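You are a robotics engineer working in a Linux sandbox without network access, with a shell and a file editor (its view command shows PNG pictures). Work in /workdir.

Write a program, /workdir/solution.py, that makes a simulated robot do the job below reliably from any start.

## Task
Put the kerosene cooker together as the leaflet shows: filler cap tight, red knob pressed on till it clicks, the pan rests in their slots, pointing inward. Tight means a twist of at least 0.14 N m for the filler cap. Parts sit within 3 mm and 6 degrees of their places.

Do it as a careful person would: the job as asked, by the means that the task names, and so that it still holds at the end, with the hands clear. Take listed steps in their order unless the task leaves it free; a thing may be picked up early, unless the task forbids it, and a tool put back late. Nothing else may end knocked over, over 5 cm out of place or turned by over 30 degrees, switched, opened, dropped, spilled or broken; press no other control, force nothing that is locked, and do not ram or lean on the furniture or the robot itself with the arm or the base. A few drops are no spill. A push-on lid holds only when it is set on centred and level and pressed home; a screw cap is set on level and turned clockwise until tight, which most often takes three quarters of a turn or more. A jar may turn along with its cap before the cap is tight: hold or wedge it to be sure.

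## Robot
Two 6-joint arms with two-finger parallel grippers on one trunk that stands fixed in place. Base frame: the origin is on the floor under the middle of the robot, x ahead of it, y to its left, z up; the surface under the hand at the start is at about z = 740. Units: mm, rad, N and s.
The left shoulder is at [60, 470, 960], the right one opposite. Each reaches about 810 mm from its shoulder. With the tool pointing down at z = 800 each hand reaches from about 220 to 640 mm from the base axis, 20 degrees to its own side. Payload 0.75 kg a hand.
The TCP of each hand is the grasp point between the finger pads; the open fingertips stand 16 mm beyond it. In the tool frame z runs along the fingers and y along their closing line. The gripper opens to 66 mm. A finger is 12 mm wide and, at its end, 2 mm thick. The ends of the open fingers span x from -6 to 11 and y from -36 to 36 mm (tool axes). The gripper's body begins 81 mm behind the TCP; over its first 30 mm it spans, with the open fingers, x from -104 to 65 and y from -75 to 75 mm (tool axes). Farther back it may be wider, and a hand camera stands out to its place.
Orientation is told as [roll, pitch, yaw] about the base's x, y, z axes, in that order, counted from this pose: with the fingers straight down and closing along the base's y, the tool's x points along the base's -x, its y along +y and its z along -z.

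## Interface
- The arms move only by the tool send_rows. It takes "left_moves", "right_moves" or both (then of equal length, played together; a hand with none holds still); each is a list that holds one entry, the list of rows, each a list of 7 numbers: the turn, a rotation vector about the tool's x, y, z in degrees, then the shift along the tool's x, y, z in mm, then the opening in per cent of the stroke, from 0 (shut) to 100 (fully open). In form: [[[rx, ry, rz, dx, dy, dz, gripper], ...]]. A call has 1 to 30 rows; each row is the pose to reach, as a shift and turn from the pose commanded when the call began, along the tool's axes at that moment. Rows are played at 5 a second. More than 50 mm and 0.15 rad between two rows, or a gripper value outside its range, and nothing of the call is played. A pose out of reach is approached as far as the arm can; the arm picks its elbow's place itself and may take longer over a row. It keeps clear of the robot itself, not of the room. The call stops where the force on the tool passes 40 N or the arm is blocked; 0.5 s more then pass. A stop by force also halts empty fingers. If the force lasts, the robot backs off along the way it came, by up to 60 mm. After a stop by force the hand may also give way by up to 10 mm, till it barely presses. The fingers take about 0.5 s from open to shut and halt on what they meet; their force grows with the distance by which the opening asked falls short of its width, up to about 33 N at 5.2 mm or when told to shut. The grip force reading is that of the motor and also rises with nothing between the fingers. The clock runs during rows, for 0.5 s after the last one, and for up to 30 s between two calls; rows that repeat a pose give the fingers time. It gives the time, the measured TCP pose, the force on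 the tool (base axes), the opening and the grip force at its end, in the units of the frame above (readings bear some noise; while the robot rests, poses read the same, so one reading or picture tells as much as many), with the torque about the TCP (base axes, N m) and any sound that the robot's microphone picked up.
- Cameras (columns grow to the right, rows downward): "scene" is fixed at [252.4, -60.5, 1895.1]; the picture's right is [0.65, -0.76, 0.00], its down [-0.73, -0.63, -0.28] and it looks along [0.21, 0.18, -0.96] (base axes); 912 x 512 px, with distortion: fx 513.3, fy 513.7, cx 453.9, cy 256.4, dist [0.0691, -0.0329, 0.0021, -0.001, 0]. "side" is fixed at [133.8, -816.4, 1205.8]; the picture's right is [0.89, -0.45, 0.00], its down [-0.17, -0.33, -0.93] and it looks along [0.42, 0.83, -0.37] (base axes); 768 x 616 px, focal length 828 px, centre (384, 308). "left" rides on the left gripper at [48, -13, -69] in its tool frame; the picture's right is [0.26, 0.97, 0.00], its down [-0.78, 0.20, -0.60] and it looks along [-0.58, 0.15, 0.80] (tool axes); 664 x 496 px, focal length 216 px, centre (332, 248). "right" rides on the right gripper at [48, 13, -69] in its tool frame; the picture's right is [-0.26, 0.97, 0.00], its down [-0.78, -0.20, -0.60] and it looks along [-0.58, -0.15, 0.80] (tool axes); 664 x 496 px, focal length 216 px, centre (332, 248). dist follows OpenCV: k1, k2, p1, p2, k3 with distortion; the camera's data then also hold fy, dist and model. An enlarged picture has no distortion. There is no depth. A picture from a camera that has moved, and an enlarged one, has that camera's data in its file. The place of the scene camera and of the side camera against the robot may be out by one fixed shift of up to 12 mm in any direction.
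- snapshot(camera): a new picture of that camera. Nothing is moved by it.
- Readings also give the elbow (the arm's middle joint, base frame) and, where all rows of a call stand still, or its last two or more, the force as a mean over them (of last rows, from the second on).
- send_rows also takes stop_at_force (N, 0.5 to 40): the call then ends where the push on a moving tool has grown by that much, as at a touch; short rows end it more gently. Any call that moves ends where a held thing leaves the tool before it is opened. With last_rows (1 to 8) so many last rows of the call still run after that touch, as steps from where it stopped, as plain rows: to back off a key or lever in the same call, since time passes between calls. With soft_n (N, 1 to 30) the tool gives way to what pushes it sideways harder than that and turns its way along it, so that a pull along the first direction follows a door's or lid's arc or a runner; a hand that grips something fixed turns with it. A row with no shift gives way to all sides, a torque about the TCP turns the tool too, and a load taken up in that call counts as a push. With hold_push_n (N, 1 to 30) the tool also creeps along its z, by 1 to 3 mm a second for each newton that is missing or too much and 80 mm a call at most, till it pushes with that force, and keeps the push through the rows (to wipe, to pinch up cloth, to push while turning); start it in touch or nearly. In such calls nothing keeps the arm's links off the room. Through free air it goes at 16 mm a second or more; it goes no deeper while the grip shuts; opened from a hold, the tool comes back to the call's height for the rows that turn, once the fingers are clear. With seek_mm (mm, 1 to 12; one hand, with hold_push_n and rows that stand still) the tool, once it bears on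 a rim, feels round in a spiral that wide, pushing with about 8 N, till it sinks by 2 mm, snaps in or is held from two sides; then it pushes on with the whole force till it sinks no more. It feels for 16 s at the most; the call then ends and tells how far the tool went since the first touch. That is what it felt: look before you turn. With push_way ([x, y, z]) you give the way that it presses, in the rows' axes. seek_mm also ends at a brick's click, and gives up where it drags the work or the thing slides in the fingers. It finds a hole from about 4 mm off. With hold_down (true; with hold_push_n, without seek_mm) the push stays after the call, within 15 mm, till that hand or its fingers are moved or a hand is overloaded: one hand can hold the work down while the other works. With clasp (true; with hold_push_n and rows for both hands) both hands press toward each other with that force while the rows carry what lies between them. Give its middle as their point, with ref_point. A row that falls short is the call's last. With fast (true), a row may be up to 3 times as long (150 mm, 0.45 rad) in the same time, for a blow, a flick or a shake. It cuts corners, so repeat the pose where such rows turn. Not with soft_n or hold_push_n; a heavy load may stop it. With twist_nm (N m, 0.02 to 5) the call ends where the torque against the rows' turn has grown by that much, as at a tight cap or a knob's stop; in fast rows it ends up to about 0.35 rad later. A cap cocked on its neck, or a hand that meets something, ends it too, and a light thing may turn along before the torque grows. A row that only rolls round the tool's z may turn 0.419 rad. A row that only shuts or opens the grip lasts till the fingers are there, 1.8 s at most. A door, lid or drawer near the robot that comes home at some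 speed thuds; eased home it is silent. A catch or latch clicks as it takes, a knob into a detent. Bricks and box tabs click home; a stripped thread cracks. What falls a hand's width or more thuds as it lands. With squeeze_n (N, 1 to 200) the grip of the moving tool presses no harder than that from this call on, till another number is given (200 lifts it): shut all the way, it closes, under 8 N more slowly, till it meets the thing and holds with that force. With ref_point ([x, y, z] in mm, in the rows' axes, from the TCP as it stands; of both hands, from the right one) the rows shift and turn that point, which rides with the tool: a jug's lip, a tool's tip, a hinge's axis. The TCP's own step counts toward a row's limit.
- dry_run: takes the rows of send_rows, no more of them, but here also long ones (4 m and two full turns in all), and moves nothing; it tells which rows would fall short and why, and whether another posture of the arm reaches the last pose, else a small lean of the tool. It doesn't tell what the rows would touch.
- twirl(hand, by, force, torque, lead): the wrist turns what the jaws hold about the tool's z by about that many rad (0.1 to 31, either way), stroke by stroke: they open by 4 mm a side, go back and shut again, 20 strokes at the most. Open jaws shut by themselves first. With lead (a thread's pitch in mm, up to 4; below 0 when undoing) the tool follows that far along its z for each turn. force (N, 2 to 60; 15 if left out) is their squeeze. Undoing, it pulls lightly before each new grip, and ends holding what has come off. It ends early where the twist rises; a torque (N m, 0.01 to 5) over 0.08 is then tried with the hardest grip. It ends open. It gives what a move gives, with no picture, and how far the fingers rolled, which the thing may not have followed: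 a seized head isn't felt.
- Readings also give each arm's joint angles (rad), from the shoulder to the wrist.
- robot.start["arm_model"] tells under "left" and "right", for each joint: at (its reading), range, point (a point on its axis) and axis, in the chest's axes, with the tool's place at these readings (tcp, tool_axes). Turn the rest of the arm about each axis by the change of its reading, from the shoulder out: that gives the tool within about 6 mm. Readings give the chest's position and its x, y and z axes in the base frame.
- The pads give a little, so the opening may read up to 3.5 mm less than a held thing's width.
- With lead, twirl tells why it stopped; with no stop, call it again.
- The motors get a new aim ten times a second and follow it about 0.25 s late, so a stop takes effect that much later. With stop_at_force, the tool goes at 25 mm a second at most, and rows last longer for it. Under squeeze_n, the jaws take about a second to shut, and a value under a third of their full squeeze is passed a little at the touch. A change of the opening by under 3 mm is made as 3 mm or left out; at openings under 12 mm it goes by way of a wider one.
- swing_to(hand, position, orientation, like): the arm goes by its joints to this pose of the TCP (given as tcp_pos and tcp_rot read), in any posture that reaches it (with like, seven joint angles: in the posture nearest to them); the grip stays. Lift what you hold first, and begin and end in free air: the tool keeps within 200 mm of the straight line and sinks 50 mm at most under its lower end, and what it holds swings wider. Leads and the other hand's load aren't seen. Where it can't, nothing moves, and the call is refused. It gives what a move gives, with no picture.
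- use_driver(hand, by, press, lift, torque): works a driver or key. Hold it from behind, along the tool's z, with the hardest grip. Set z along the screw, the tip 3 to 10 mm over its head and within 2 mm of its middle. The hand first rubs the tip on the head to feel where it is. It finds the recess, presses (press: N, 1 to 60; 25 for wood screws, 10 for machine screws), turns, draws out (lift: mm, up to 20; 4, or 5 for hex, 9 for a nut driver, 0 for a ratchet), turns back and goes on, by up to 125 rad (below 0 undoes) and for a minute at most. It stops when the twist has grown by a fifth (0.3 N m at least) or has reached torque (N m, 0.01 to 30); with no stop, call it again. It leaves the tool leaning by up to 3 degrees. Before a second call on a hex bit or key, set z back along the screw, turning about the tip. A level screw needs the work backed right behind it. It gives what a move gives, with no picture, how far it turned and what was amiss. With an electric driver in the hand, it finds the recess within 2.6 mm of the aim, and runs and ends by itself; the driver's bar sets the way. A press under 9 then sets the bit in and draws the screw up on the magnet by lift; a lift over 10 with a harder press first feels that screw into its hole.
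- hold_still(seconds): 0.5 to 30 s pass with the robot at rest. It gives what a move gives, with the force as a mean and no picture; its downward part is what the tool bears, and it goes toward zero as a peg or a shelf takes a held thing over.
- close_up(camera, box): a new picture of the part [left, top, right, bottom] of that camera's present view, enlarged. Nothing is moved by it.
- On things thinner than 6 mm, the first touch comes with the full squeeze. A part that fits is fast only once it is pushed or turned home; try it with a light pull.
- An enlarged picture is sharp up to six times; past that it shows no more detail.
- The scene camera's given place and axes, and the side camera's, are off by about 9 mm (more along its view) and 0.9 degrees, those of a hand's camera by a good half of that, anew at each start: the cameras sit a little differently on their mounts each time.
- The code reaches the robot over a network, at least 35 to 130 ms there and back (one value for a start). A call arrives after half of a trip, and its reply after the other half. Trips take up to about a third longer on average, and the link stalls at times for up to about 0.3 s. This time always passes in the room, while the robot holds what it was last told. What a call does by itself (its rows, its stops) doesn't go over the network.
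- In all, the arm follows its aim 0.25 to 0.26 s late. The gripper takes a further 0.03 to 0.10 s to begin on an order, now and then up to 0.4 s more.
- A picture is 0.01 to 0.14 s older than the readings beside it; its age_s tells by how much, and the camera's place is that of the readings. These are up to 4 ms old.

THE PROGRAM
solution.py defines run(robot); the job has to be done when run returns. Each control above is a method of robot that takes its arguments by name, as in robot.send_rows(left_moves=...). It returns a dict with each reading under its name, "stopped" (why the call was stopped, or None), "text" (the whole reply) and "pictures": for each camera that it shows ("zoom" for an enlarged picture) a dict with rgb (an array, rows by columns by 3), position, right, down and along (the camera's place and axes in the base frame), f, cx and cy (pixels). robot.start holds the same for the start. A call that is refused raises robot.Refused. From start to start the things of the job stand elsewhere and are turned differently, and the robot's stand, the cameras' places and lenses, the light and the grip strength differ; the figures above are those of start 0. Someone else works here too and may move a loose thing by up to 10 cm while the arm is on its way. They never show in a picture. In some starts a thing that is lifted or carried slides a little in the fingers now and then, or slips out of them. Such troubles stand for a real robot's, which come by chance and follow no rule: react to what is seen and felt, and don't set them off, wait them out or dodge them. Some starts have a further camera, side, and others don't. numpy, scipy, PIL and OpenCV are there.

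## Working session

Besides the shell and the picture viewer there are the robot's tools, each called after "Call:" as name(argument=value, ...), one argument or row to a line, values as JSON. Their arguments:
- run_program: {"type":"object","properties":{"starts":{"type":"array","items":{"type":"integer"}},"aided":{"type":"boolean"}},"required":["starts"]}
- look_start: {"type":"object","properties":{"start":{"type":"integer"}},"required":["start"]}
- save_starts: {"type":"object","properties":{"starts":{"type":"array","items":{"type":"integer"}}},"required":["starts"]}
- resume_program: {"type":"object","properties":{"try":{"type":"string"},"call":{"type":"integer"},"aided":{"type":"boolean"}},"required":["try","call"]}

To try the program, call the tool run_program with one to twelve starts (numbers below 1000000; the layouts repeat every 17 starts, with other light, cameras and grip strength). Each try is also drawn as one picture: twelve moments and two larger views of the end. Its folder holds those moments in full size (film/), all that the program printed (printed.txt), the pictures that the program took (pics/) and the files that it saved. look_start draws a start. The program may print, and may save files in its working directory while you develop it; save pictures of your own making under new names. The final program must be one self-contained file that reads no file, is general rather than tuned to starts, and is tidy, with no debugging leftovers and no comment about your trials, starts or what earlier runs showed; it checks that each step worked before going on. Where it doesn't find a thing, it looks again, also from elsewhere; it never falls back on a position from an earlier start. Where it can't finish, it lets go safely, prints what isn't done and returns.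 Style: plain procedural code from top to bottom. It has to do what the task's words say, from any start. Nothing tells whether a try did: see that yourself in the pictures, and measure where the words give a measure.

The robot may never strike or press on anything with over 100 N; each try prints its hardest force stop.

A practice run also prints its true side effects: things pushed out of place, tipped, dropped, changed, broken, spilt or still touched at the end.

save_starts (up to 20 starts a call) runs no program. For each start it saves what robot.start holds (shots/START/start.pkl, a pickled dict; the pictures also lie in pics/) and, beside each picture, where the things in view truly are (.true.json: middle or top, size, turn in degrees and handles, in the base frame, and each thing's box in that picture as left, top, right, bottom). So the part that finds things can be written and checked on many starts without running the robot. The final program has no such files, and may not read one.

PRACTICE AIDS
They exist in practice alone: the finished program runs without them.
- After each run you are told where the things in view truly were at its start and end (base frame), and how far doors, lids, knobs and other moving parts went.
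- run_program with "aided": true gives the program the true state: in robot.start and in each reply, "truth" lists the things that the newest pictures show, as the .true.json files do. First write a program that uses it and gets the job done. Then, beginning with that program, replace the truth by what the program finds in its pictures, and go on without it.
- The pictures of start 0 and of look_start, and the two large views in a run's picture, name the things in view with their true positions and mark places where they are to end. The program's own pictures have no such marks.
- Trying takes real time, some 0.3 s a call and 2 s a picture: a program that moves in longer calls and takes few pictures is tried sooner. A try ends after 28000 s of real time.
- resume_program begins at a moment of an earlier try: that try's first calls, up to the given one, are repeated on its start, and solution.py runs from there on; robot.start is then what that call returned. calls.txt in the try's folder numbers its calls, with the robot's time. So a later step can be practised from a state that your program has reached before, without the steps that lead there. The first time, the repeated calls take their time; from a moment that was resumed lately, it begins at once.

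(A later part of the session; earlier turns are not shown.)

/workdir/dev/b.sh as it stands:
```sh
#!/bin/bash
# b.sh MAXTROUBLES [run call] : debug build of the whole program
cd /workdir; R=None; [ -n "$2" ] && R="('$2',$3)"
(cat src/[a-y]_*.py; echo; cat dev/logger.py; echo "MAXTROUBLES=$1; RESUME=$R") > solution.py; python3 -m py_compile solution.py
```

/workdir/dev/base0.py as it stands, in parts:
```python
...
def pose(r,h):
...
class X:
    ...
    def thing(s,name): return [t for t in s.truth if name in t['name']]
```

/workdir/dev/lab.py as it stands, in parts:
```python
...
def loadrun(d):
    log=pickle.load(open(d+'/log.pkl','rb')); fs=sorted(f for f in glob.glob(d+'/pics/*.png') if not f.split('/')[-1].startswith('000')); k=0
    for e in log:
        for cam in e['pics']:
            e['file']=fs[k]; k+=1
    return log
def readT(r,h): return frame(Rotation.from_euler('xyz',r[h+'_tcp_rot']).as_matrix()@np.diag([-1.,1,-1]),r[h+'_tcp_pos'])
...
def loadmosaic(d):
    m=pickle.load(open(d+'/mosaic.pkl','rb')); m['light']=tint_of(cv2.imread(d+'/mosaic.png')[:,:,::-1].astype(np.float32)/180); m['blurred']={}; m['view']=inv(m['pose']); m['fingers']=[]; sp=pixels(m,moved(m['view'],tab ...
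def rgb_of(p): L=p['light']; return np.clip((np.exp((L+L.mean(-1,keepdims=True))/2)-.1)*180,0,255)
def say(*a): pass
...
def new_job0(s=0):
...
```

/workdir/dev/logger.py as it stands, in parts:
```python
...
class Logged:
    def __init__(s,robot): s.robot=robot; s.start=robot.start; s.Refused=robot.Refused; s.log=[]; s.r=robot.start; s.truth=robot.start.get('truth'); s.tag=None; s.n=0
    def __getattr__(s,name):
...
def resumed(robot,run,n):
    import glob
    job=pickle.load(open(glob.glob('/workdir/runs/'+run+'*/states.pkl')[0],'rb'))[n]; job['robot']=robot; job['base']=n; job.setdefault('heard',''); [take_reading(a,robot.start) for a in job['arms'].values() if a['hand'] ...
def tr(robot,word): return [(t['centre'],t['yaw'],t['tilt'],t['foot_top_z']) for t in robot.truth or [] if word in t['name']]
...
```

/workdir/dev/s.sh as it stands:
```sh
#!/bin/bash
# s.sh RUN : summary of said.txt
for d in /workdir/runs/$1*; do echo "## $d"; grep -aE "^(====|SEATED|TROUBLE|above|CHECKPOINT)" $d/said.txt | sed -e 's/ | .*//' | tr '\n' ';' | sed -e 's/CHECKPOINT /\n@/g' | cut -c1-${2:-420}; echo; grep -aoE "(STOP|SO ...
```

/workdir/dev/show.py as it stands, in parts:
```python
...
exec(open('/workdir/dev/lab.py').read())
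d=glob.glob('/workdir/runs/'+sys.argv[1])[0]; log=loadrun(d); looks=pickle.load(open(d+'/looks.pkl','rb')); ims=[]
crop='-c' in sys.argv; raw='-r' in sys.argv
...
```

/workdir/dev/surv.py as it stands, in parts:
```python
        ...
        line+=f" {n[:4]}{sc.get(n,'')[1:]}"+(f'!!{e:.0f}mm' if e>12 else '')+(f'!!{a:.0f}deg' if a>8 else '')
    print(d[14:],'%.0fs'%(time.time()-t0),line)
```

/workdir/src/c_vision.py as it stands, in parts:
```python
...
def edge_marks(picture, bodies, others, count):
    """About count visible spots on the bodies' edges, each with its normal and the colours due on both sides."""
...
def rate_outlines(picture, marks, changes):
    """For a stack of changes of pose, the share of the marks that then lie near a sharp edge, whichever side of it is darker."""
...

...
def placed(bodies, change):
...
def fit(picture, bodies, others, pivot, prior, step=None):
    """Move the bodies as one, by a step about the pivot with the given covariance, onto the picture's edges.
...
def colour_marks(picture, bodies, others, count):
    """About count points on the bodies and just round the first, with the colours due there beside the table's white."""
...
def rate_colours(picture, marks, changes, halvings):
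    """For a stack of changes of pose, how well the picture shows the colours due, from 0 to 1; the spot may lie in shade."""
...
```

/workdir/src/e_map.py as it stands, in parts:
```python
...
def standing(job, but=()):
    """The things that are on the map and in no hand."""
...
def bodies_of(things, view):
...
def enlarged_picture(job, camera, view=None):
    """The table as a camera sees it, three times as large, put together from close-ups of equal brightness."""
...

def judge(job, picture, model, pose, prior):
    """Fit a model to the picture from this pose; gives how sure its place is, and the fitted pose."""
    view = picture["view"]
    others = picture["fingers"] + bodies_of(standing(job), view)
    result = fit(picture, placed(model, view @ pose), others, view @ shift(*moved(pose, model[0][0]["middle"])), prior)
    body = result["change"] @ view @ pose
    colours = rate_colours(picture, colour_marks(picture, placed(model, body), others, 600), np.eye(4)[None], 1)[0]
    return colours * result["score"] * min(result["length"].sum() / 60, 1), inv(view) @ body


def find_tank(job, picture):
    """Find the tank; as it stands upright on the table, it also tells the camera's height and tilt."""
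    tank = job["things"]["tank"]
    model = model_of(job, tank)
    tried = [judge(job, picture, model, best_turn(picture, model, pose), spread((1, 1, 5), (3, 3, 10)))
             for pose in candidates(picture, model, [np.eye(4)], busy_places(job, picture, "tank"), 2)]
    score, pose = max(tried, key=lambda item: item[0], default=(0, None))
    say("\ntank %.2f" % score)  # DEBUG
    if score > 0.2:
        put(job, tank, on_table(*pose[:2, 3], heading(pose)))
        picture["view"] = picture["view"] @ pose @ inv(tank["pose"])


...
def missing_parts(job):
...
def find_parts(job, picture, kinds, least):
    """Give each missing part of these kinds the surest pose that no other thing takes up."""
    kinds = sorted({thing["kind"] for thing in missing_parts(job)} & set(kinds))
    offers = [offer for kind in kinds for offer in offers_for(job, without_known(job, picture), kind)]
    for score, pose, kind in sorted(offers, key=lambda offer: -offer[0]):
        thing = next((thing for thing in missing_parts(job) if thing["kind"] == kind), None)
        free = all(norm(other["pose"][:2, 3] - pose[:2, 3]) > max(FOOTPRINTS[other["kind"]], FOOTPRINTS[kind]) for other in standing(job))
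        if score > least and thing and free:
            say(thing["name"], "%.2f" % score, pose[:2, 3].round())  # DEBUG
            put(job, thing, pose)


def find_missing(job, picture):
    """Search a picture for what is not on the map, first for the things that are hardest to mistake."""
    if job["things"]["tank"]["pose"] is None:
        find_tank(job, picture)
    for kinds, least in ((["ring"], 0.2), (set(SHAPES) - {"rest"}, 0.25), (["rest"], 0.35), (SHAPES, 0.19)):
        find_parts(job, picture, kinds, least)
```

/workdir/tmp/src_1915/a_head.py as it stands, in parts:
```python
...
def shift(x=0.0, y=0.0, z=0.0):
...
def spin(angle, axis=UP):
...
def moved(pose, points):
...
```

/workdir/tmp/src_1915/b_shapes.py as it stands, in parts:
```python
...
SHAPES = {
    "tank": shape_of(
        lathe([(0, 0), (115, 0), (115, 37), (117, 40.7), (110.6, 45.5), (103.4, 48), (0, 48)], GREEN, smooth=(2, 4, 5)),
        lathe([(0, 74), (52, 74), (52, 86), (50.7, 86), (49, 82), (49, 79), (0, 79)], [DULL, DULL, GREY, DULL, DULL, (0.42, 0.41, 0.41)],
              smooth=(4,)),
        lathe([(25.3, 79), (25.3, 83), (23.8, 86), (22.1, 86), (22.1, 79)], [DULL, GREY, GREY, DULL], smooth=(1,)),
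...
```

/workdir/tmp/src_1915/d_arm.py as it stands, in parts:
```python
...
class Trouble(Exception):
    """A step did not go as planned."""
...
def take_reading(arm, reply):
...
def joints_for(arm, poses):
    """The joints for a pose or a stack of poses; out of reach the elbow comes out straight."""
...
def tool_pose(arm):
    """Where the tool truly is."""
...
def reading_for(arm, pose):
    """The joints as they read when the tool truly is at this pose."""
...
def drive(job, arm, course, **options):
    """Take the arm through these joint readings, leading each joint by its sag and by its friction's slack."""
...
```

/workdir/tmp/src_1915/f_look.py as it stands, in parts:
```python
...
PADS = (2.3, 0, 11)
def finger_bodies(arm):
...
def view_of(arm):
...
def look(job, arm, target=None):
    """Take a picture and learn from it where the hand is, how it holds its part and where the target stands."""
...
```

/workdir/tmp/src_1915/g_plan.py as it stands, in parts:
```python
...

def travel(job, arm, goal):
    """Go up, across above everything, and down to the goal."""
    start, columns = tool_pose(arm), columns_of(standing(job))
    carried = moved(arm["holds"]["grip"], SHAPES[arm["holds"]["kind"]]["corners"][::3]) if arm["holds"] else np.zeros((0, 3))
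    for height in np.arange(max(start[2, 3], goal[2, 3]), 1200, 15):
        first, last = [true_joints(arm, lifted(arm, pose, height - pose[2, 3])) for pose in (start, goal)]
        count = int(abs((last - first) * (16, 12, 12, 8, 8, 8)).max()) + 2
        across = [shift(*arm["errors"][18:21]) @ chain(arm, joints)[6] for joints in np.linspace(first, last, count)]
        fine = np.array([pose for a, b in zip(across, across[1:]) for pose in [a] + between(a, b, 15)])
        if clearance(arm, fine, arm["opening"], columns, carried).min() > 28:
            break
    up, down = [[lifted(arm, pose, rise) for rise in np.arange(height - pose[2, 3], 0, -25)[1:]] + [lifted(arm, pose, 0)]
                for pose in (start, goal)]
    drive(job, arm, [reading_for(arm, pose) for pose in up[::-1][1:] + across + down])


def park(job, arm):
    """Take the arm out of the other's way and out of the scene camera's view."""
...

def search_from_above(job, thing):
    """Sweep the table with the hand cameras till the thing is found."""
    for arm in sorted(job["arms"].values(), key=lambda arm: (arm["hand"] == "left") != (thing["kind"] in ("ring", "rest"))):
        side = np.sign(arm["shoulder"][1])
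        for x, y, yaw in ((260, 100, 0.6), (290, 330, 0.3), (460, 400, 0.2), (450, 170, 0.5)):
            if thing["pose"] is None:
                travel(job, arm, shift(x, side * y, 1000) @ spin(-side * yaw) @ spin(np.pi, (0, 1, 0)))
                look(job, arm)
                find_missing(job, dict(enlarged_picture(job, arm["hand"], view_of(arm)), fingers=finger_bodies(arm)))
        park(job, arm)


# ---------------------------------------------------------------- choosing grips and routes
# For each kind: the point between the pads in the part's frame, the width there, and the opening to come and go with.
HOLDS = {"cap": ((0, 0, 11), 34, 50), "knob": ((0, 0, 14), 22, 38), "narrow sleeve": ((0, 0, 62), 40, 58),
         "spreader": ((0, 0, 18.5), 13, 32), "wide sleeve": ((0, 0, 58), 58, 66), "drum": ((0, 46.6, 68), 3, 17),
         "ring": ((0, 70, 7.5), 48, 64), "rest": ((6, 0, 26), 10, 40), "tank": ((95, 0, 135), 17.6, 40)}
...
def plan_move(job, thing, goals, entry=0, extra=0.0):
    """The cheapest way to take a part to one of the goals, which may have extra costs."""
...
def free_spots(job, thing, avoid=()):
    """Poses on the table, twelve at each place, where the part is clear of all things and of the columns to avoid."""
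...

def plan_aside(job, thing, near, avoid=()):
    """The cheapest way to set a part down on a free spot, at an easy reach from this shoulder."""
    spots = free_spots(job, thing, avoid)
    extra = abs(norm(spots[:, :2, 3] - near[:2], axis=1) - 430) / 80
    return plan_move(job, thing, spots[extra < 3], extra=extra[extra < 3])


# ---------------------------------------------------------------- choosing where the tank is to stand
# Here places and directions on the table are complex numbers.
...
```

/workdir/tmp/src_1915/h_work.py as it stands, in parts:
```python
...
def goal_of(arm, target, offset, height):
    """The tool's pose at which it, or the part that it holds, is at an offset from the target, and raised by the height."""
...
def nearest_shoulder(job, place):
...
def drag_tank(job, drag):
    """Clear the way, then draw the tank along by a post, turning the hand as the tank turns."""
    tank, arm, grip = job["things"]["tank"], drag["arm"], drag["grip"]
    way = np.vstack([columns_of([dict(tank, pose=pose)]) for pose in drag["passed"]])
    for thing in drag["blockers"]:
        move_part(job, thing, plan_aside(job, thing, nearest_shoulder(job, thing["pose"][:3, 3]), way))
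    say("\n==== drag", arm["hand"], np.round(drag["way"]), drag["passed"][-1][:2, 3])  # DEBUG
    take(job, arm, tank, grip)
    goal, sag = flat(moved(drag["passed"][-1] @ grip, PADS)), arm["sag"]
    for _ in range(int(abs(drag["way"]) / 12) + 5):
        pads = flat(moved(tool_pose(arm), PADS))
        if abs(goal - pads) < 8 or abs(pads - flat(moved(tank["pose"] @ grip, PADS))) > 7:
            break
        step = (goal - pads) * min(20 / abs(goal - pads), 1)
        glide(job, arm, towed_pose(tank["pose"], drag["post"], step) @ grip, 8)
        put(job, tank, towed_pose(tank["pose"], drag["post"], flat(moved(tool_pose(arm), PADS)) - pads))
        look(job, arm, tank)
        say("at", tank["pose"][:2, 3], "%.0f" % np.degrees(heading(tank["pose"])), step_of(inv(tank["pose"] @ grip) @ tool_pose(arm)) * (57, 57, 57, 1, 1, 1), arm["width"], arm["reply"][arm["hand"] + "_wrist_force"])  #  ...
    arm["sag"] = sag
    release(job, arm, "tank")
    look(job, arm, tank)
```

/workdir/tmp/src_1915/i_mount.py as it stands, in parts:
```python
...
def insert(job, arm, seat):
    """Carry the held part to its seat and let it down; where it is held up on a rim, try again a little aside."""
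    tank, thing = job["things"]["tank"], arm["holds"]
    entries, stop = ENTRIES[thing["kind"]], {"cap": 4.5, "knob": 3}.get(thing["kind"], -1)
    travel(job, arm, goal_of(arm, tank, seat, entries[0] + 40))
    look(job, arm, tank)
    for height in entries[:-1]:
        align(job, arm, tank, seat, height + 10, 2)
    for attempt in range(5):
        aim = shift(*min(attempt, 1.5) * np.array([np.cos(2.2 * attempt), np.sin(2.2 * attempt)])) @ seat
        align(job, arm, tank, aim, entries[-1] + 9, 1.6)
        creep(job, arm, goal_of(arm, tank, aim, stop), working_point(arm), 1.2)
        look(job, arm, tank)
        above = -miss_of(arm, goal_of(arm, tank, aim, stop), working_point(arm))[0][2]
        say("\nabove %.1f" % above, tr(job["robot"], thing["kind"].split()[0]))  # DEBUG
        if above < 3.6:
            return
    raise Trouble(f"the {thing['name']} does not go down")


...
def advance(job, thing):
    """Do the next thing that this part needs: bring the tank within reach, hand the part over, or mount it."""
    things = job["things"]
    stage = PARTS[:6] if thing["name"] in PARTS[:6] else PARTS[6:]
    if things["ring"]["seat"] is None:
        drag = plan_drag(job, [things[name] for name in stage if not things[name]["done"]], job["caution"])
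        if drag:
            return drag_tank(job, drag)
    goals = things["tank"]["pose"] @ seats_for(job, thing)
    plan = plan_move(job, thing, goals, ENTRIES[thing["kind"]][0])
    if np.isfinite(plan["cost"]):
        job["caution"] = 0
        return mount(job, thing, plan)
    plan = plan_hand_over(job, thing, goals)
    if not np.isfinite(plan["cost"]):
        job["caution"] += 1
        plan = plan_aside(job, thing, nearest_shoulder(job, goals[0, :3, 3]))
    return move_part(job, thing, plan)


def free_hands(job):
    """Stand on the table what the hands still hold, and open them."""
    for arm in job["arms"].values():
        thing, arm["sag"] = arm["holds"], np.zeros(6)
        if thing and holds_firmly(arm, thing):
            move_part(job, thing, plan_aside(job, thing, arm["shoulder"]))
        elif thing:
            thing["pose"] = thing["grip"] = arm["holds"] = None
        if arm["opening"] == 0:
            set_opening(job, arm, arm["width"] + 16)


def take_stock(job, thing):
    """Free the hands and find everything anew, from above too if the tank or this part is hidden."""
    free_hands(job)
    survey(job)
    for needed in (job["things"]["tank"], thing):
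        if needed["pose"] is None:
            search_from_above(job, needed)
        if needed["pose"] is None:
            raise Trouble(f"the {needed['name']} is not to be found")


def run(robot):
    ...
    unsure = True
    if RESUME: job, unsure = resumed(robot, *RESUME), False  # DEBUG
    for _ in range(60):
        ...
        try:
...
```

```bash
cd /workdir; sed -i "s/m\['blurred'\]={}; m\['view'\]/m['blurred']={}; m['shading']=1; m['view']/" dev/lab.py; python3 - <<'E'
s=open('/workdir/src/e_map.py').read()
a=s.index('def judge('); b=s.index('def find_tank')
s=s[:a]+'''def judge(job, picture, model, pose, prior):
    """Fit a model from this pose, with and without regard to light and dark; gives how sure its place is, and the fitted pose."""
    view, still, tried = picture["view"], np.eye(4)[None], []
    others, pivot = picture["fingers"] + bodies_of(standing(job), view), view @ shift(*moved(pose, model[0][0]["middle"]))
    for shading in (1, 0):
        result = fit(dict(picture, shading=shading), placed(model, view @ pose), others, pivot, prior)
        bodies = placed(model, result["change"] @ view @ pose)
        colours = rate_colours(picture, colour_marks(picture, bodies, others, 600), still, 1)[0]
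        edges = rate_outlines(picture, edge_marks(picture, bodies, others, 200), still)[0]
        tried.append((np.sqrt(colours * result["score"]) * edges ** 2 * min(result["length"].sum() / 60, 1), inv(view) @ bodies[0][1]))
    return max(tried, key=lambda item: item[0])


'''+s[b:]
s=s.replace('''        if score > least and thing and free:
''','''        if free and not thing and score > 0.15: say("spare", kind, "%.2f" % score, pose[:2, 3].round())  # DEBUG
        if score > least and thing and free:
''')
s=s.replace('''    for kinds, least in ((["ring"], 0.2), (set(SHAPES) - {"rest"}, 0.25), (["rest"], 0.35), (SHAPES, 0.19)):''','''    for kinds, least in ((["ring"], 0.2), (set(SHAPES) - {"rest"}, 0.3), (SHAPES, 0.25)):''')
open('/workdir/src/e_map.py','w').write(s)
s=open('/workdir/dev/surv.py').read()
s=s.replace("print(d[14:],'%.0fs'%(time.time()-t0),line)","print(d[14:],'%.0fs'%(time.time()-t0),out[0][0][-4:],line,[a[1:3] for a in out if a[0]=='spare'])")
open('/workdir/dev/surv.py','w').write(s)
E
python3 dev/surv.py '011_start[0-4]*' > tmp/o1.txt & python3 dev/surv.py '011_start[5-9]' '023*' > tmp/o2.txt; wait; cat tmp/o1.txt tmp/o2.txt
```

```text
011_start0 11s 0.67  tank cap.68 knob.65 narr.43 spre.73 wide.38 drum.46 ring.59 rest.55 rest.44 rest.40 []
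011_start1 13s 0.55  tank cap.68 knob.56 narr.52 spre.59 wide.45 drum.51 ring.57 rest.56 rest.51 rest.47 [('rest', '0.20'), ('rest', '0.18'), ('rest', '0.18')]
011_start10 12s 0.73  tank cap.75 knob.57 narr.45 spre.61 wide.47 drum.46 ring.64 rest.58 rest.57 rest.49 []
011_start11 15s 0.65  tank cap.73 knob.50 narr.58 spre.58 wide.53 drum.53 ring.57 rest.64 rest.61 rest.55 []
011_start2 10s 0.75  tank cap.71 knob.53 narr.37 spre.84 wide.47 drum.34 ring.56 rest.50 rest.49 rest.47 []
011_start3 9s 0.68  tank cap.76 knob.51 narr.33 spre.78 wide.42 drum.37 ring.59 rest.52 rest.50 rest.48 []
011_start4 10s 0.70  tank cap.70 knob.53 narr.48 spre.64 wide.51 drum.38 ring.58 rest.56 rest.52 rest.49 []
011_start5 11s 0.71  tank cap.78 knob.57 narr.43 spre.71 wide.44 drum.42 ring.61 rest.58 rest.57 rest.51 [('wide sleeve', '0.19'), ('rest', '0.22'), ('rest', '0.18')]
011_start6 11s 0.67  tank cap.74 knob.54 narr.56 spre.59 wide.54 drum.41 ring.63 rest.55 rest.52 rest.49 [('wide sleeve', '0.19')]
011_start7 14s 0.70  tank cap.62 knob.54 narr.59 spre.63 wide.52 drum.43 ring.64 rest.50 rest.47 rest.45 []
011_start8 13s 0.68  tank cap.74 knob.50 narr.51 spre.60 wide.51 drum.49 ring.61 rest.65 rest.47 rest.43 [('cap', '0.18')]
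011_start9 14s 0.69  tank cap.74 knob.57 narr.63 spre.59 wide.57 drum.40 ring.62 rest.63 rest.62 rest.49 [('wide sleeve', '0.22')]
023_start15 14s 0.62  tank cap.67 knob.52 narr.55 spre.50 wide.52 drum.45 ring.63 rest.53 rest.51 rest.38 []
```

```bash
cd /workdir; python3 - <<'E'
s=open('/workdir/src/g_plan.py').read()
s=s.replace('''def travel(job, arm, goal):
    """Go up, across above everything, and down to the goal."""''','''def slid_by(thing):
    """How far a held part has sunk in the fingers."""
    return moved(inv(thing["grip"]), PADS)[2] - HOLDS[thing["kind"]][0][2]


def travel(job, arm, goal, watchful=False):
    """Go up, across above everything, and down to the goal; if watchful, a part that has slid on the way up is not taken across."""''')
s=s.replace('''    drive(job, arm, [reading_for(arm, pose) for pose in up[::-1][1:] + across + down])
''','''    course = up[::-1][1:] + across + down
    for leg in (course[:len(up) // 2], course[len(up) // 2:len(up)]) if watchful and len(up) > 1 else ():
        drive(job, arm, [reading_for(arm, pose) for pose in leg])
        look(job, arm)
        say("slid %.1f" % slid_by(arm["holds"]))  # DEBUG
        if slid_by(arm["holds"]) > 4:
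            raise Trouble(f"the {arm['holds']['name']} slides in the fingers")
    drive(job, arm, [reading_for(arm, pose) for pose in course[len(up) * (watchful and len(up) > 1):]])
''')
a=s.index('def search_from_above'); b=s.index('# ---------------------------------------------------------------- choosing grips')
s=s[:a]+'''def search_from_above(job):
    """Sweep the table with the hand cameras till every thing is found."""
    for arm in job["arms"].values():
        side = np.sign(arm["shoulder"][1])
        for x, y, yaw in ((260, 100, 0.6), (290, 330, 0.3), (460, 400, 0.2), (450, 170, 0.5)):
            if missing_parts(job) or job["things"]["tank"]["pose"] is None:
                travel(job, arm, shift(x, side * y, 1000) @ spin(-side * yaw) @ spin(np.pi, (0, 1, 0)))
                look(job, arm)
                find_missing(job, dict(enlarged_picture(job, arm["hand"], view_of(arm)), fingers=finger_bodies(arm)))
        park(job, arm)


'''+s[b:]
a=s.index('def plan_aside'); b=s.index('# ---------------------------------------------------------------- choosing where')
s=s[:a]+'''def plan_aside(job, thing, place, distance, avoid=()):
    """The cheapest way to set a part down on a free spot at about this distance from a place."""
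    spots = free_spots(job, thing, avoid)
    extra = abs(norm(spots[:, :2, 3] - place[:2], axis=1) - distance) / 80
    near = extra < extra.min(initial=9) + 3
    return plan_move(job, thing, spots[near], extra=extra[near])


'''+s[b:]
open('/workdir/src/g_plan.py','w').write(s)
s=open('/workdir/src/h_work.py').read()
s=s.replace('nearest_shoulder(job, thing["pose"][:3, 3]), way))','nearest_shoulder(job, thing["pose"][:3, 3]), 430, way))')
open('/workdir/src/h_work.py','w').write(s)
s=open('/workdir/src/i_mount.py').read()
s=s.replace('travel(job, arm, goal_of(arm, tank, seat, entries[0] + 40))','travel(job, arm, goal_of(arm, tank, seat, entries[0] + 40), watchful=True)')
s=s.replace('nearest_shoulder(job, goals[0, :3, 3]))','nearest_shoulder(job, goals[0, :3, 3]), 430)')
s=s.replace('plan_aside(job, thing, arm["shoulder"]))','plan_aside(job, thing, (tool_pose(arm) @ thing["grip"])[:3, 3], 0))')
s=s.replace('''    for needed in (job["things"]["tank"], thing):
        if needed["pose"] is None:
            search_from_above(job, needed)
''','''    search_from_above(job)
    for needed in (job["things"]["tank"], thing):
''').replace("from above too if the tank or this part is hidden","from above too if something is hidden")
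s=s.replace("job, unsure = resumed(robot, *RESUME), False","job = resumed(robot, *RESUME)")
s=s.replace('{"cap": 4.5, "knob": 3}.get','{"cap": 4.5, "knob": 3, "rest": 0}.get')
open('/workdir/src/i_mount.py','w').write(s)
s=open('/workdir/src/f_look.py').read()
open('/workdir/src/f_look.py','w').write(s)
E
sed -i 's/plan_aside(job,\(.*\))/plan_aside(job,\1)/' tmp/simplan.py; grep -n plan_aside tmp/simplan.py; dev/b.sh 5 023 334
```

```text
17:                a=plan_aside(job,th,near,avoid); n+=1
```

Call:
resume_program(
  try="023_start15",
  call=334,
  aided=true,
)

```text
start 15: the program crashed; ended at 440 s after 0 calls; force stops 0; side effects: none; picture: runs/026_start15/film.png
truly, at the start (base frame, mm): kerosene cooker tank middle [423.0, -32.0, 829.0], turned -88.0 degrees; narrow flame sleeve middle [410.0, -480.0, 777.0], turned -166.0 degrees; flame spreader middle [281.0, -307.0, 752.0], turned -54.0 degrees; wide flame sleeve middle [599.0, -83.0, 775.0], turned -5.0 degrees; heat drum middle [497.0, -309.0, 780.0], turned -62.0 degrees; cooker top ring middle [541.0, 239.0, 749.0], turned -105.0 degrees; pan rest middle [379.0, 190.0, 757.0], turned -148.0 degrees; pan rest middle [261.0, 96.0, 757.0], turned 114.0 degrees; pan rest middle [311.0, 346.0, 757.0], turned 15.0 degrees; filler cap middle [366.0, -289.0, 749.0], turned -179.0 degrees; wick lever knob middle [577.0, -159.0, 751.0], turned -5.0 degrees
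truly, at the end (base frame, mm): kerosene cooker tank middle [404.0, -57.0, 829.0], turned -87.0 degrees; narrow flame sleeve middle [403.0, -42.0, 857.0], turned -102.0 degrees; flame spreader middle [403.0, -42.0, 899.0], turned 113.0 degrees; wide flame sleeve middle [404.0, -42.0, 854.0], turned -17.0 degrees; heat drum middle [404.0, -42.0, 859.0], turned -107.0 degrees; cooker top ring middle [541.0, 239.0, 749.0], turned -105.0 degrees; pan rest middle [379.0, 190.0, 757.0], turned -148.0 degrees; pan rest middle [261.0, 96.0, 757.0], turned 114.0 degrees; pan rest middle [311.0, 346.0, 757.0], turned 15.0 degrees; filler cap middle [315.0, -47.0, 821.0], turned -101.0 degrees; wick lever knob middle [410.0, -177.0, 813.0], turned 27.0 degrees
Traceback (most recent call last):
  File "solution.py", line 1555, in run
    job = {"robot": robot, "scene": None, "heard": "", "caution": 0, "arms": {hand: new_arm(robot.start, hand) for hand in HANDS},
                                                                                    ~~~~~~~^^^^^^^^^^^^^^^^^^^
  File "solution.py", line 486, in new_arm
    arm["mount"], arm["mount doubt"] = inv(picture_of(start["pictures"][hand])["pose"]) @ arm["read"], spread(0.5, 5)
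                                                      ~~~~~~~~~~~~~~~~~^^^^^^
KeyError: 'left'
```

```bash
cd /workdir; dev/s.sh 026; grep -ao "slid [0-9.-]*" runs/026*/said.txt | tr '\n' ' '; tail -5 runs/026*/printed.txt
```

```text
## /workdir/runs/026_start15


                                                                                    ~~~~~~~^^^^^^^^^^^^^^^^^^^
  File "solution.py", line 486, in new_arm
    arm["mount"], arm["mount doubt"] = inv(picture_of(start["pictures"][hand])["pose"]) @ arm["read"], spread(0.5, 5)
                                                      ~~~~~~~~~~~~~~~~~^^^^^^
KeyError: 'left'
```

```bash
cd /workdir; python3 - <<'E'
s=open('/workdir/dev/logger.py').read()
s=s.replace("s.robot=robot; s.start=robot.start;","s.robot=robot; s.start=robot.start if 'left' in robot.start['pictures'] and 'right' in robot.start['pictures'] else pickle.load(open('/workdir/shots/15/start.pkl','rb'));")
s=s.replace("[take_reading(a,robot.start) for a in job['arms'].values() if a['hand']+'_tcp_pos' in robot.start]","[take_reading(a,robot.robot.start) for a in job['arms'].values() if a['hand']+'_tcp_pos' in robot.robot.start]")
open('/workdir/dev/logger.py','w').write(s)
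E
sed -i 's/plan_aside(job,th,near,avoid)/plan_aside(job,th,near,430,avoid)/' tmp/simplan.py; dev/b.sh 5 023 334
```

```text
(no output)
```

Call:
resume_program(
  try="023_start15",
  call=334,
  aided=true,
)

```text
start 15: the program ran to its end; ended at 727 s after 308 calls; force stops 0; side effects: none; picture: runs/027_start15/film.png
truly, at the start (base frame, mm): kerosene cooker tank middle [423.0, -32.0, 829.0], turned -88.0 degrees; narrow flame sleeve middle [410.0, -480.0, 777.0], turned -166.0 degrees; flame spreader middle [281.0, -307.0, 752.0], turned -54.0 degrees; wide flame sleeve middle [599.0, -83.0, 775.0], turned -5.0 degrees; heat drum middle [497.0, -309.0, 780.0], turned -62.0 degrees; cooker top ring middle [541.0, 239.0, 749.0], turned -105.0 degrees; pan rest middle [379.0, 190.0, 757.0], turned -148.0 degrees; pan rest middle [261.0, 96.0, 757.0], turned 114.0 degrees; pan rest middle [311.0, 346.0, 757.0], turned 15.0 degrees; filler cap middle [366.0, -289.0, 749.0], turned -179.0 degrees; wick lever knob middle [577.0, -159.0, 751.0], turned -5.0 degrees
truly, at the end (base frame, mm): kerosene cooker tank middle [352.0, 23.0, 829.0], turned -72.0 degrees; narrow flame sleeve middle [348.0, 37.0, 856.0], turned -88.0 degrees; flame spreader middle [348.0, 37.0, 899.0], turned 127.0 degrees; wide flame sleeve middle [348.0, 37.0, 854.0], turned -3.0 degrees; heat drum middle [349.0, 37.0, 859.0], turned -92.0 degrees; cooker top ring middle [347.0, 38.0, 914.0], turned -72.0 degrees; pan rest middle [291.0, 19.0, 926.0], turned -162.0 degrees; pan rest middle [469.0, 475.0, 757.0], turned -180.0 degrees; pan rest middle [360.0, 95.0, 926.0], turned 79.0 degrees; filler cap middle [264.0, 10.0, 821.0], turned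 -86.0 degrees; wick lever knob middle [388.0, -92.0, 813.0], turned 42.0 degrees; cooker leaflet middle [777.0, 196.0, 873.0], turned -90.0 degrees
rest 3: the left arm stopped: left hand out of reach, approached as far as the arm can
rest 3: the left arm stopped: left hand out of reach, approached as far as the arm can
rest 3: the left arm stopped: left hand out of reach, approached as far as the arm can
rest 3: the left arm stopped: left hand out of reach, approached as far as the arm can
rest 3: the left arm stopped: left hand out of reach, approached as far as the arm can
```

```bash
cd /workdir; dev/s.sh 027; grep -ao "slid [0-9.-]*" runs/027*/said.txt | tr '\n' ' '; tail -5 runs/027*/printed.txt
```

```text
## /workdir/runs/027_start15

@343;==== move rest 3 left [480. 486.];==== drag left (-79+61j) [346.2  32.1];
@401;==== mount ring left 1.4 tilt 0;above 6.3 [([349.0, 36.0, 917.0], -73.0, 2, [903.0, 931.0])];above 6.2 [([349.0, 36.0, 917.0], -73.0, 2, [903.0, 931.0])];above 3.3 [([348.0, 36.0, 914.0], -72.0, 0, [905.0, 923.0])];SEATED ring [ 0.5 -0.  -0.3 -2.1 -1.   2.1] [([348.0, 36.0, 914.0], -72.0, 0, [905.0, 923.0])];
@519;==== mount rest 1 left 1.5 tilt 0;above 10.4 [([379.0, 190.0, 757.0], -148.0, 0, [740.0, 775.0]), ([469.0, 475.0, 757.0], -180.0, 0, [740.0, 775.0]), ([356.0, 95.0, 935.0], 82.0, 1, [917.0, 953.0])];above -0.1 [([379.0, 190.0, 757.0], -148.0, 0, [740.0, 775.0]), ([469.0, 475.0, 757.0], -180.0, 0, [740.0, 775.0]), ([359.0, 96.0, 926.0], 79.0, 1, [908.0, 944.0])];SEATED rest 1 [ 0.  -0.8  0.3  0.3 -0.  -0.3] [([37
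@597;==== mount rest 2 left 3.5 tilt 8;above -0.1 [([291.0, 20.0, 926.0], -163.0, 0, [909.0, 944.0]), ([469.0, 475.0, 757.0], -180.0, 0, [740.0, 775.0]), ([360.0, 95.0, 926.0], 79.0, 0, [909.0, 944.0])];SEATED rest 2 [ 0.3  0.9 -0.7 -0.9  0.2 -1.2] [([291.0, 19.0, 926.0], -162.0, 0, [909.0, 944.0]), ([469.0, 475.0, 757.0], -180.0, 0, [740.0, 775.0]), ([360.0, 95.0, 926.0], 79.0, 0, [909.0, 944.0])];
@637;==== mount rest 3 left 4.7 tilt 40;TROUBLE 304 the left arm stopped: left hand out of reach, approached as far as the arm can;TROUBLE 305 the left arm stopped: left hand out of reach, approached as far as the arm can;TROUBLE 306 the left arm stopped: left hand out of reach, approached as far as the arm can;TROUBLE 307 the left arm stopped: left hand out of reach, approached as far as the arm can;TROUBLE 308 the 


slid -1.4 slid -1.3 slid 1.0 slid 1.8 slid 0.5 slid 0.7 rest 3: the left arm stopped: left hand out of reach, approached as far as the arm can
rest 3: the left arm stopped: left hand out of reach, approached as far as the arm can
rest 3: the left arm stopped: left hand out of reach, approached as far as the arm can
rest 3: the left arm stopped: left hand out of reach, approached as far as the arm can
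rest 3: the left arm stopped: left hand out of reach, approached as far as the arm can
```

```bash
cd /workdir; awk '/==== mount ring/{f=1} /==== mount rest 2/{f=0} f' runs/027_start15/said.txt | sed -e 's/fingers \[[^|]*| //; s/\(c \[[^]]*\] [-0-9.]*\) | /\1 /g; s/  */ /g' | cut -c1-640 | sed -n '4,32p' | grep -v "^above"; awk '/==== mount rest 3/{f=1} f' runs/027_start15/said.txt | cut -c1-300 | head -5; cat > tmp/q.py <<'E'
exec(open('/workdir/dev/lab.py').read())
log=loadrun('runs/027_start15'); arm=new_job0(15)['arms']['left']
for e in log[302:306]:
    if e['name']=='send_rows':
        r=e['reply']; print(e['n'],len(e['args']['left_moves'][0]),r['left_tcp_pos'],r['left_joint angles'],joints_for(arm,readT(r,'left')),{k:v for k,v in r.items() if 'reach' in k})
E
python3 tmp/q.py
```

```text
look 77 | tank 10 0.00 0 [0. 0. 0. 0. 0. 0.] | ring 1 0.84 2946 [ 0.1 0. 0.2 0.2 -0.1 0.4] | miss [-0.9 1.6 0.2] 0.2 | 
look 79 | tank 10 0.00 0 [0. 0. 0. 0. 0. 0.] | ring 1 0.83 2924 [-0. -0. -0.1 -0. -0.1 -0.2] | miss [0.4 0.2 1.5] 0.2 | width 47.0 | 
look 82 | grip 0.75 [-0.1 -0.1 -0.1 0.2 0.4 -0.2] | tank 10 0.00 0 [0. 0. 0. 0. 0. 0.] | 
look 84 | grip 0.84 [ 0. -0. 1.6 -2. 0. 0.1] | tank 10 0.87 412 [ 0.1 -0.2 0.1 -0.8 0. 1.2] | slid -1.4 | 
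look 86 | grip 0.83 [ 0. 0. -1.4 1.7 -0. 0. ] | tank 10 0.97 247 [ 0. 0. -0.1 0.4 -0.2 0.6] | slid -1.3 | 
look 88 | grip 0.79 [-0. 0. -0.3 0.4 -0. -0. ] | rest 1 3 0.92 114 [-0. -0.1 -0. -0.1 0.1 0.1] | tank 7 0.83 1140 [ 0.3 0.1 0.2 -1.4 -0.5 -1.6] | 
look 91 | grip 0.74 [-0. -0. 0. -0. -0. -0.] | rest 1 3 0.88 103 [-0. -0. -0.1 0.2 0.2 0. ] | tank 7 0.78 1476 [ 0. 0.1 0.1 -0.6 -0.2 -0.1] | miss [ 0.1 -0.6 -1.5] 0.4 | c [ 0.1 -0.6 -24.5] -1.6 c [ 0.6 -0.1 -22. ] -3.4 c [ -0.5 0.3 -21.3] 1.4 c [ -1.2 -0.4 -20.1] -0.2 c [ 0.1 -0.1 -19.9] -1.3 c [ 0.2 0.1 -18. ] 0.5 c [ 0.2 -0.1 -16.3] 0.6 c [ 0.3 -0.2 -14.3] -3.6 c [ -0.2 0.4 -14.4] 0.0 c [ 0.4 -0.7 -11.7] -1.1 c [ -0.8 -0.4 -11.6] 0.3 c [ 0.3 0.6 -10. ] -0.3 c [ 0.3 0.9 -9.5] 1.7 c [ 0.2 1.4 -8.9] 1.3 c [ 1. -0.1 -8.3] -1.6 c [ 0.2 0.9 -7.9] 5.0 c [ 0.3 1. -7.6] 3.0 c [ 0.2 1. -7.5] 5.6 c [ 0.4 1.2 -6.9] 6.2 c [ 0.5 1.2 -6.8] 1.1 
look 123 | grip 0.74 [ 1.5 -1.8 -0. 0.3 0. -0.4] | rest 1 3 0.85 95 [ 0. -0. -0. -0. 0.1 0. ] | tank 7 0.61 1512 [-0. 0.1 0.1 0.2 -0.3 0.1] | 
look 126 | grip 0.75 [-0.1 -0. -0.1 0.1 0. -0. ] | rest 1 3 0.84 95 [-0. 0. -0. 0.1 0.1 0. ] | tank 7 0.79 1531 [ 0.1 -0. -0.1 -0.2 0.2 0.1] | miss [ 0.2 -0.1 -0.5] 0.5 | c [ 0.2 -0.1 -23.5] -5.4 c [ -1.1 1.2 -23.1] -1.7 c [ -1.3 -0.1 -23.1] -2.9 c [ -0.4 0.3 -22.6] -0.5 c [ -0.3 0.1 -22.4] 0.7 c [ -0.4 0.5 -22.4] 1.4 c [ -0.2 0.2 -21.3] 1.4 c [ -0.2 0.3 -20.2] 0.0 c [ -1.3 -0.3 -19.5] -0.5 c [ 0.3 -0.5 -19.1] 0.8 c [ -0.7 -0.6 -16.6] 1.0 c [ -1.5 0.4 -16.1] 0.0 c [ -0.2 0.8 -14.9] -0.6 c [ 0.2 0.2 -13. ] 1.0 c [ 0.2 0.1 -12.2] 0.1 c [ 0.8 0.2 -10.9] 0.6 c [ 0.7 0.3 -9.7] 1.7 c [ 0.5 0.5 -7.4] 3.5 c [ 0.5 0.9 -7.2] -0.3 c [ 1. 1. -7
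look 152 | grip 0.75 [-0.6 -2.3 -0.1 0.1 0. -0.1] | rest 1 3 0.89 93 [ 0. -0. 0. -0. -0. 0.1] | tank 7 0.64 1498 [ 0. -0. 1.1 -0.7 0.4 -0.4] | 
look 156 | grip 0.77 [-0. 0. -0. 0. -0. -0.] | rest 1 3 0.87 91 [ 0. 0. -0.1 0.2 -0. 0.2] | tank 7 0.70 1705 [ 0.2 0. -1.4 1.1 -0.1 0.2] | miss [1.2 0. 0. ] 1.5 | c [ 1.2 0. -23. ] -6.6 c [ -1.9 1. -23.5] -1.5 c [ -0.7 -0. -23. ] -4.8 c [ -1.1 0.8 -23.6] -2.9 c [ -1. 0.8 -23.5] -1.9 c [ -0.8 0.4 -21.7] -1.9 c [ -0.1 0.1 -19. ] -1.1 c [ -0.3 0.5 -18.9] 0.8 c [ -0.3 -0.1 -18.3] -2.2 c [ -0.8 0.4 -18.2] 0.3 c [ -1. 0. -17.8] 1.9 c [ 0.1 0.1 -16.4] 0.7 c [ 0.8 -0.8 -13.1] -1.4 c [ -0.3 0.4 -12.5] -0.1 c [-0.2 -0. -9.1] -0.6 c [ 0.4 -0.3 -6.7] 1.3 c [ 1.1 -1.2 -4.6] -3.8 c [ 0.6 -1. -3.9] -1.6 c [-0.5 0.2 -3.9] 2.1 c [-0.4 0.3 -3.6] 1.3 
look 181 | grip 0.74 [-0.1 -0.3 -0.1 0. 0. -0. ] | rest 1 3 0.92 53 [-0.1 -0.1 0.1 -0.3 0.1 -0.2] | tank 7 0.53 1542 [-0. 0.1 0.3 -0.3 -0.4 0.1] | 
look 185 | rest 1 3 0.84 78 [-0. 0. 0.1 -0.1 0. -0. ] | tank 8 0.42 4280 [ 0.2 0. -0.6 0.7 -1.6 0.1] | measure 0.77 [ 0.5 -0. -0.3 -2.1 -1. 2.1] | 
SEATED ring [ 0.5 -0. -0.3 -2.1 -1. 2.1] [([348.0, 36.0, 914.0], -72.0, 0, [905.0, 923.0])] | 
CHECKPOINT 519 | 
==== mount rest 1 left 1.5 tilt 0 | 
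look 187 | tank 10 0.79 635 [-0.2 -0.3 0.3 0. -1.3 1.6] | rest 1 1 0.72 314 [ 0. -0. -1. 2.2 3.6 -0.1] | nose [0.71, 0.54] | 
look 189 | tank 10 0.90 340 [-0. -0. 0.1 0.3 -0.3 0.5] | rest 1 1 0.78 342 [-0. -0. -0.1 -0.2 0.9 -0. ] | miss [ 0.2 2.2 -1.2] 0.5 | 
look 192 | tank 10 0.86 196 [ 0. 0.1 -0. -0.3 0.1 0.4] | rest 1 1 0.73 392 [-0. -0. 0.1 0.3 0.2 0.2] | miss [-0.2 0.9 -0.1] 0.3 | width 9.1 | 
look 195 | grip 0.94 [ 0. 0.4 0.4 -0.9 0.4 -0. ] | tank 10 0.96 242 [ 0. -0.2 0.2 -0.2 0.6 -0.8] | 
look 197 | grip 0.95 [ 0.1 -0.2 -0. -0.1 0. 0.1] | tank 10 0.59 576 [ 0.1 0. -0.2 -0.1 -0.4 -0.1] | slid 1.0 | 
look 199 | grip 0.97 [ 0.1 -0.8 0. -0. -0.1 0.8] | tank 10 0.67 798 [ 0.2 0. -0.1 0.9 1.2 -1.3] | slid 1.8 | 
look 201 | grip 0.90 [ 0.1 0.4 -0.1 -0.6 -0.3 0.8] | rest 2 2 0.88 23 [-0. -0. -0. -0. 0.1 -0. ] | tank 8 0.49 4308 [ 0.1 -0.1 0.8 -1.5 0.7 1.2] | 
look 206 | grip 0.77 [-0.3 -0.9 0.2 0.6 0.1 0.1] | rest 2 2 0.00 0 [0. 0. 0. 0. 0. 0.] | tank 8 0.40 4553 [ 0. 0.1 -3.8 -0.1 5. -0.1] | miss [-5.2 1.7 0.8] 4.1 | 
look 208 | grip 0.87 [ 0.2 -0.1 0.1 0. -0.1 -0.1] | rest 2 2 0.00 0 [0. 0. 0. 0. 0. 0.] | tank 8 0.42 4677 [ 0.1 0.1 -1.5 -0.5 1.9 0.2] | miss [-1.8 0.6 0.1] 1.9 | c [ -1.8 0.6 -22.9] 0.4 c [ -0.9 -0.5 -22.3] 0.1 c [ -0.7 -0.7 -20.5] 1.0 c [ -0.3 -1.2 -17.7] 0.7 c [ 0.3 0.7 -16.4] 2.3 c [ 0.5 0.8 -14.9] 0.6 c [ 0.2 1.3 -14.5] 2.9 c [ -0.1 0.5 -14.1] 1.5 c [ 0.3 0.3 -12.9] 4.0 c [ 0.5 0. -11.7] 3.1 c [ 0.2 0.2 -11.3] 5.3 c [ 0.2 0. -11.2] 5.1 c [ 0.2 0.1 -11.1] 5.5 c [ 0. 0.1 -10.6] 5.2 c [ -0.2 0.2 -10.5] 7.0 c [ -0.2 0.2 -10.4] 9.6 c [ -0.3 0.3 -10.4] 11.5 
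look 226 | grip 0.82 [ 0.1 -0. -0. -0. 0. -0. ] | rest 2 2 0.00 0 [0. 0. 0. 0. 0. 0.] | tank 8 0.40 5020 [ 0. 0.1 2.9 0. -3.7 -0.1] | 
==== mount rest 3 left 4.7 tilt 40 | 
TROUBLE 304 the left arm stopped: left hand out of reach, approached as far as the arm can | 
TROUBLE 305 the left arm stopped: left hand out of reach, approached as far as the arm can | 
TROUBLE 306 the left arm stopped: left hand out of reach, approached as far as the arm can | 
TROUBLE 307 the left arm stopped: left hand out of reach, approached as far as the arm can | 
304 27 [479.1, 386.3, 1003.1] [0.183, 0.677, 0.0, 0.843, 0.033, 2.187, 0.284] [-0.18 -0.7   0.65 -0.03  2.19 -0.29] {'left hand out of reach, approached as far as the arm can': 'row 16 (row 16: joint 5 at its end (1 is at the shoulder); short by 10.0 mm and 0.017 rad)'}
305 18 [477.8, 386.8, 1003.8] [0.183, 0.677, 0.0, 0.843, 0.033, 2.194, 0.284] [-0.18 -0.7   0.65 -0.03  2.19 -0.28] {'left hand out of reach, approached as far as the arm can': 'row 1 (row 1: joint 5 at its end (1 is at the shoulder); short by 18.0 mm and 0.0 rad)'}
306 18 [477.5, 386.9, 1004.1] [0.183, 0.677, 0.0, 0.845, 0.033, 2.196, 0.284] [-0.18 -0.7   0.65 -0.03  2.19 -0.29] {'left hand out of reach, approached as far as the arm can': 'row 1 (row 1: joint 5 at its end (1 is at the shoulder); short by 16.0 mm and 0.0 rad)'}
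```

```bash
cd /workdir; python3 -c "
import pickle; s=pickle.load(open('shots/15/start.pkl','rb')); print(s['arm_model']['left']['range'])"; sed -i 's/log=loadrun(d); looks/log=loadrun(d); looks/' dev/show.py; cat > tmp/q.py <<'E'
exec(open('/workdir/dev/lab.py').read())
log=loadrun('runs/027_start15'); print([ (e['n'],e['file'][-14:]) for e in log if 'file' in e][:3]); import os; print(sorted(os.listdir('runs/027_start15/pics'))[:4])
E
python3 tmp/q.py
```

```text
[[-3.05433, 3.05433], [-1.81514, 1.22173], [0.0, 0.0], [0.03491, 3.10669], [-3.05433, 3.05433], [-1.8326, 2.19911], [-3.05433, 3.05433]]
[(3, '/373_right.png'), (4, '/376_scene.png'), (5, 's/377_zoom.png')]
['373_right.json', '373_right.png', '376_scene.json', '376_scene.png']
```

```bash
cd /workdir; python3 - <<'E'
s=open('/workdir/dev/lab.py').read()
s=s.replace("if not f.split('/')[-1].startswith('000')); k=0","if not f.split('/')[-1].startswith('000')); fs.sort(key=lambda f:int(f.split('/')[-1].split('_')[0])); k=max(len(fs)-sum(len(e['pics']) for e in log),0)")
open('/workdir/dev/lab.py','w').write(s)
E
python3 dev/show.py 027_start15 91 123 185 201 206 226
```

```text
(no output)
```

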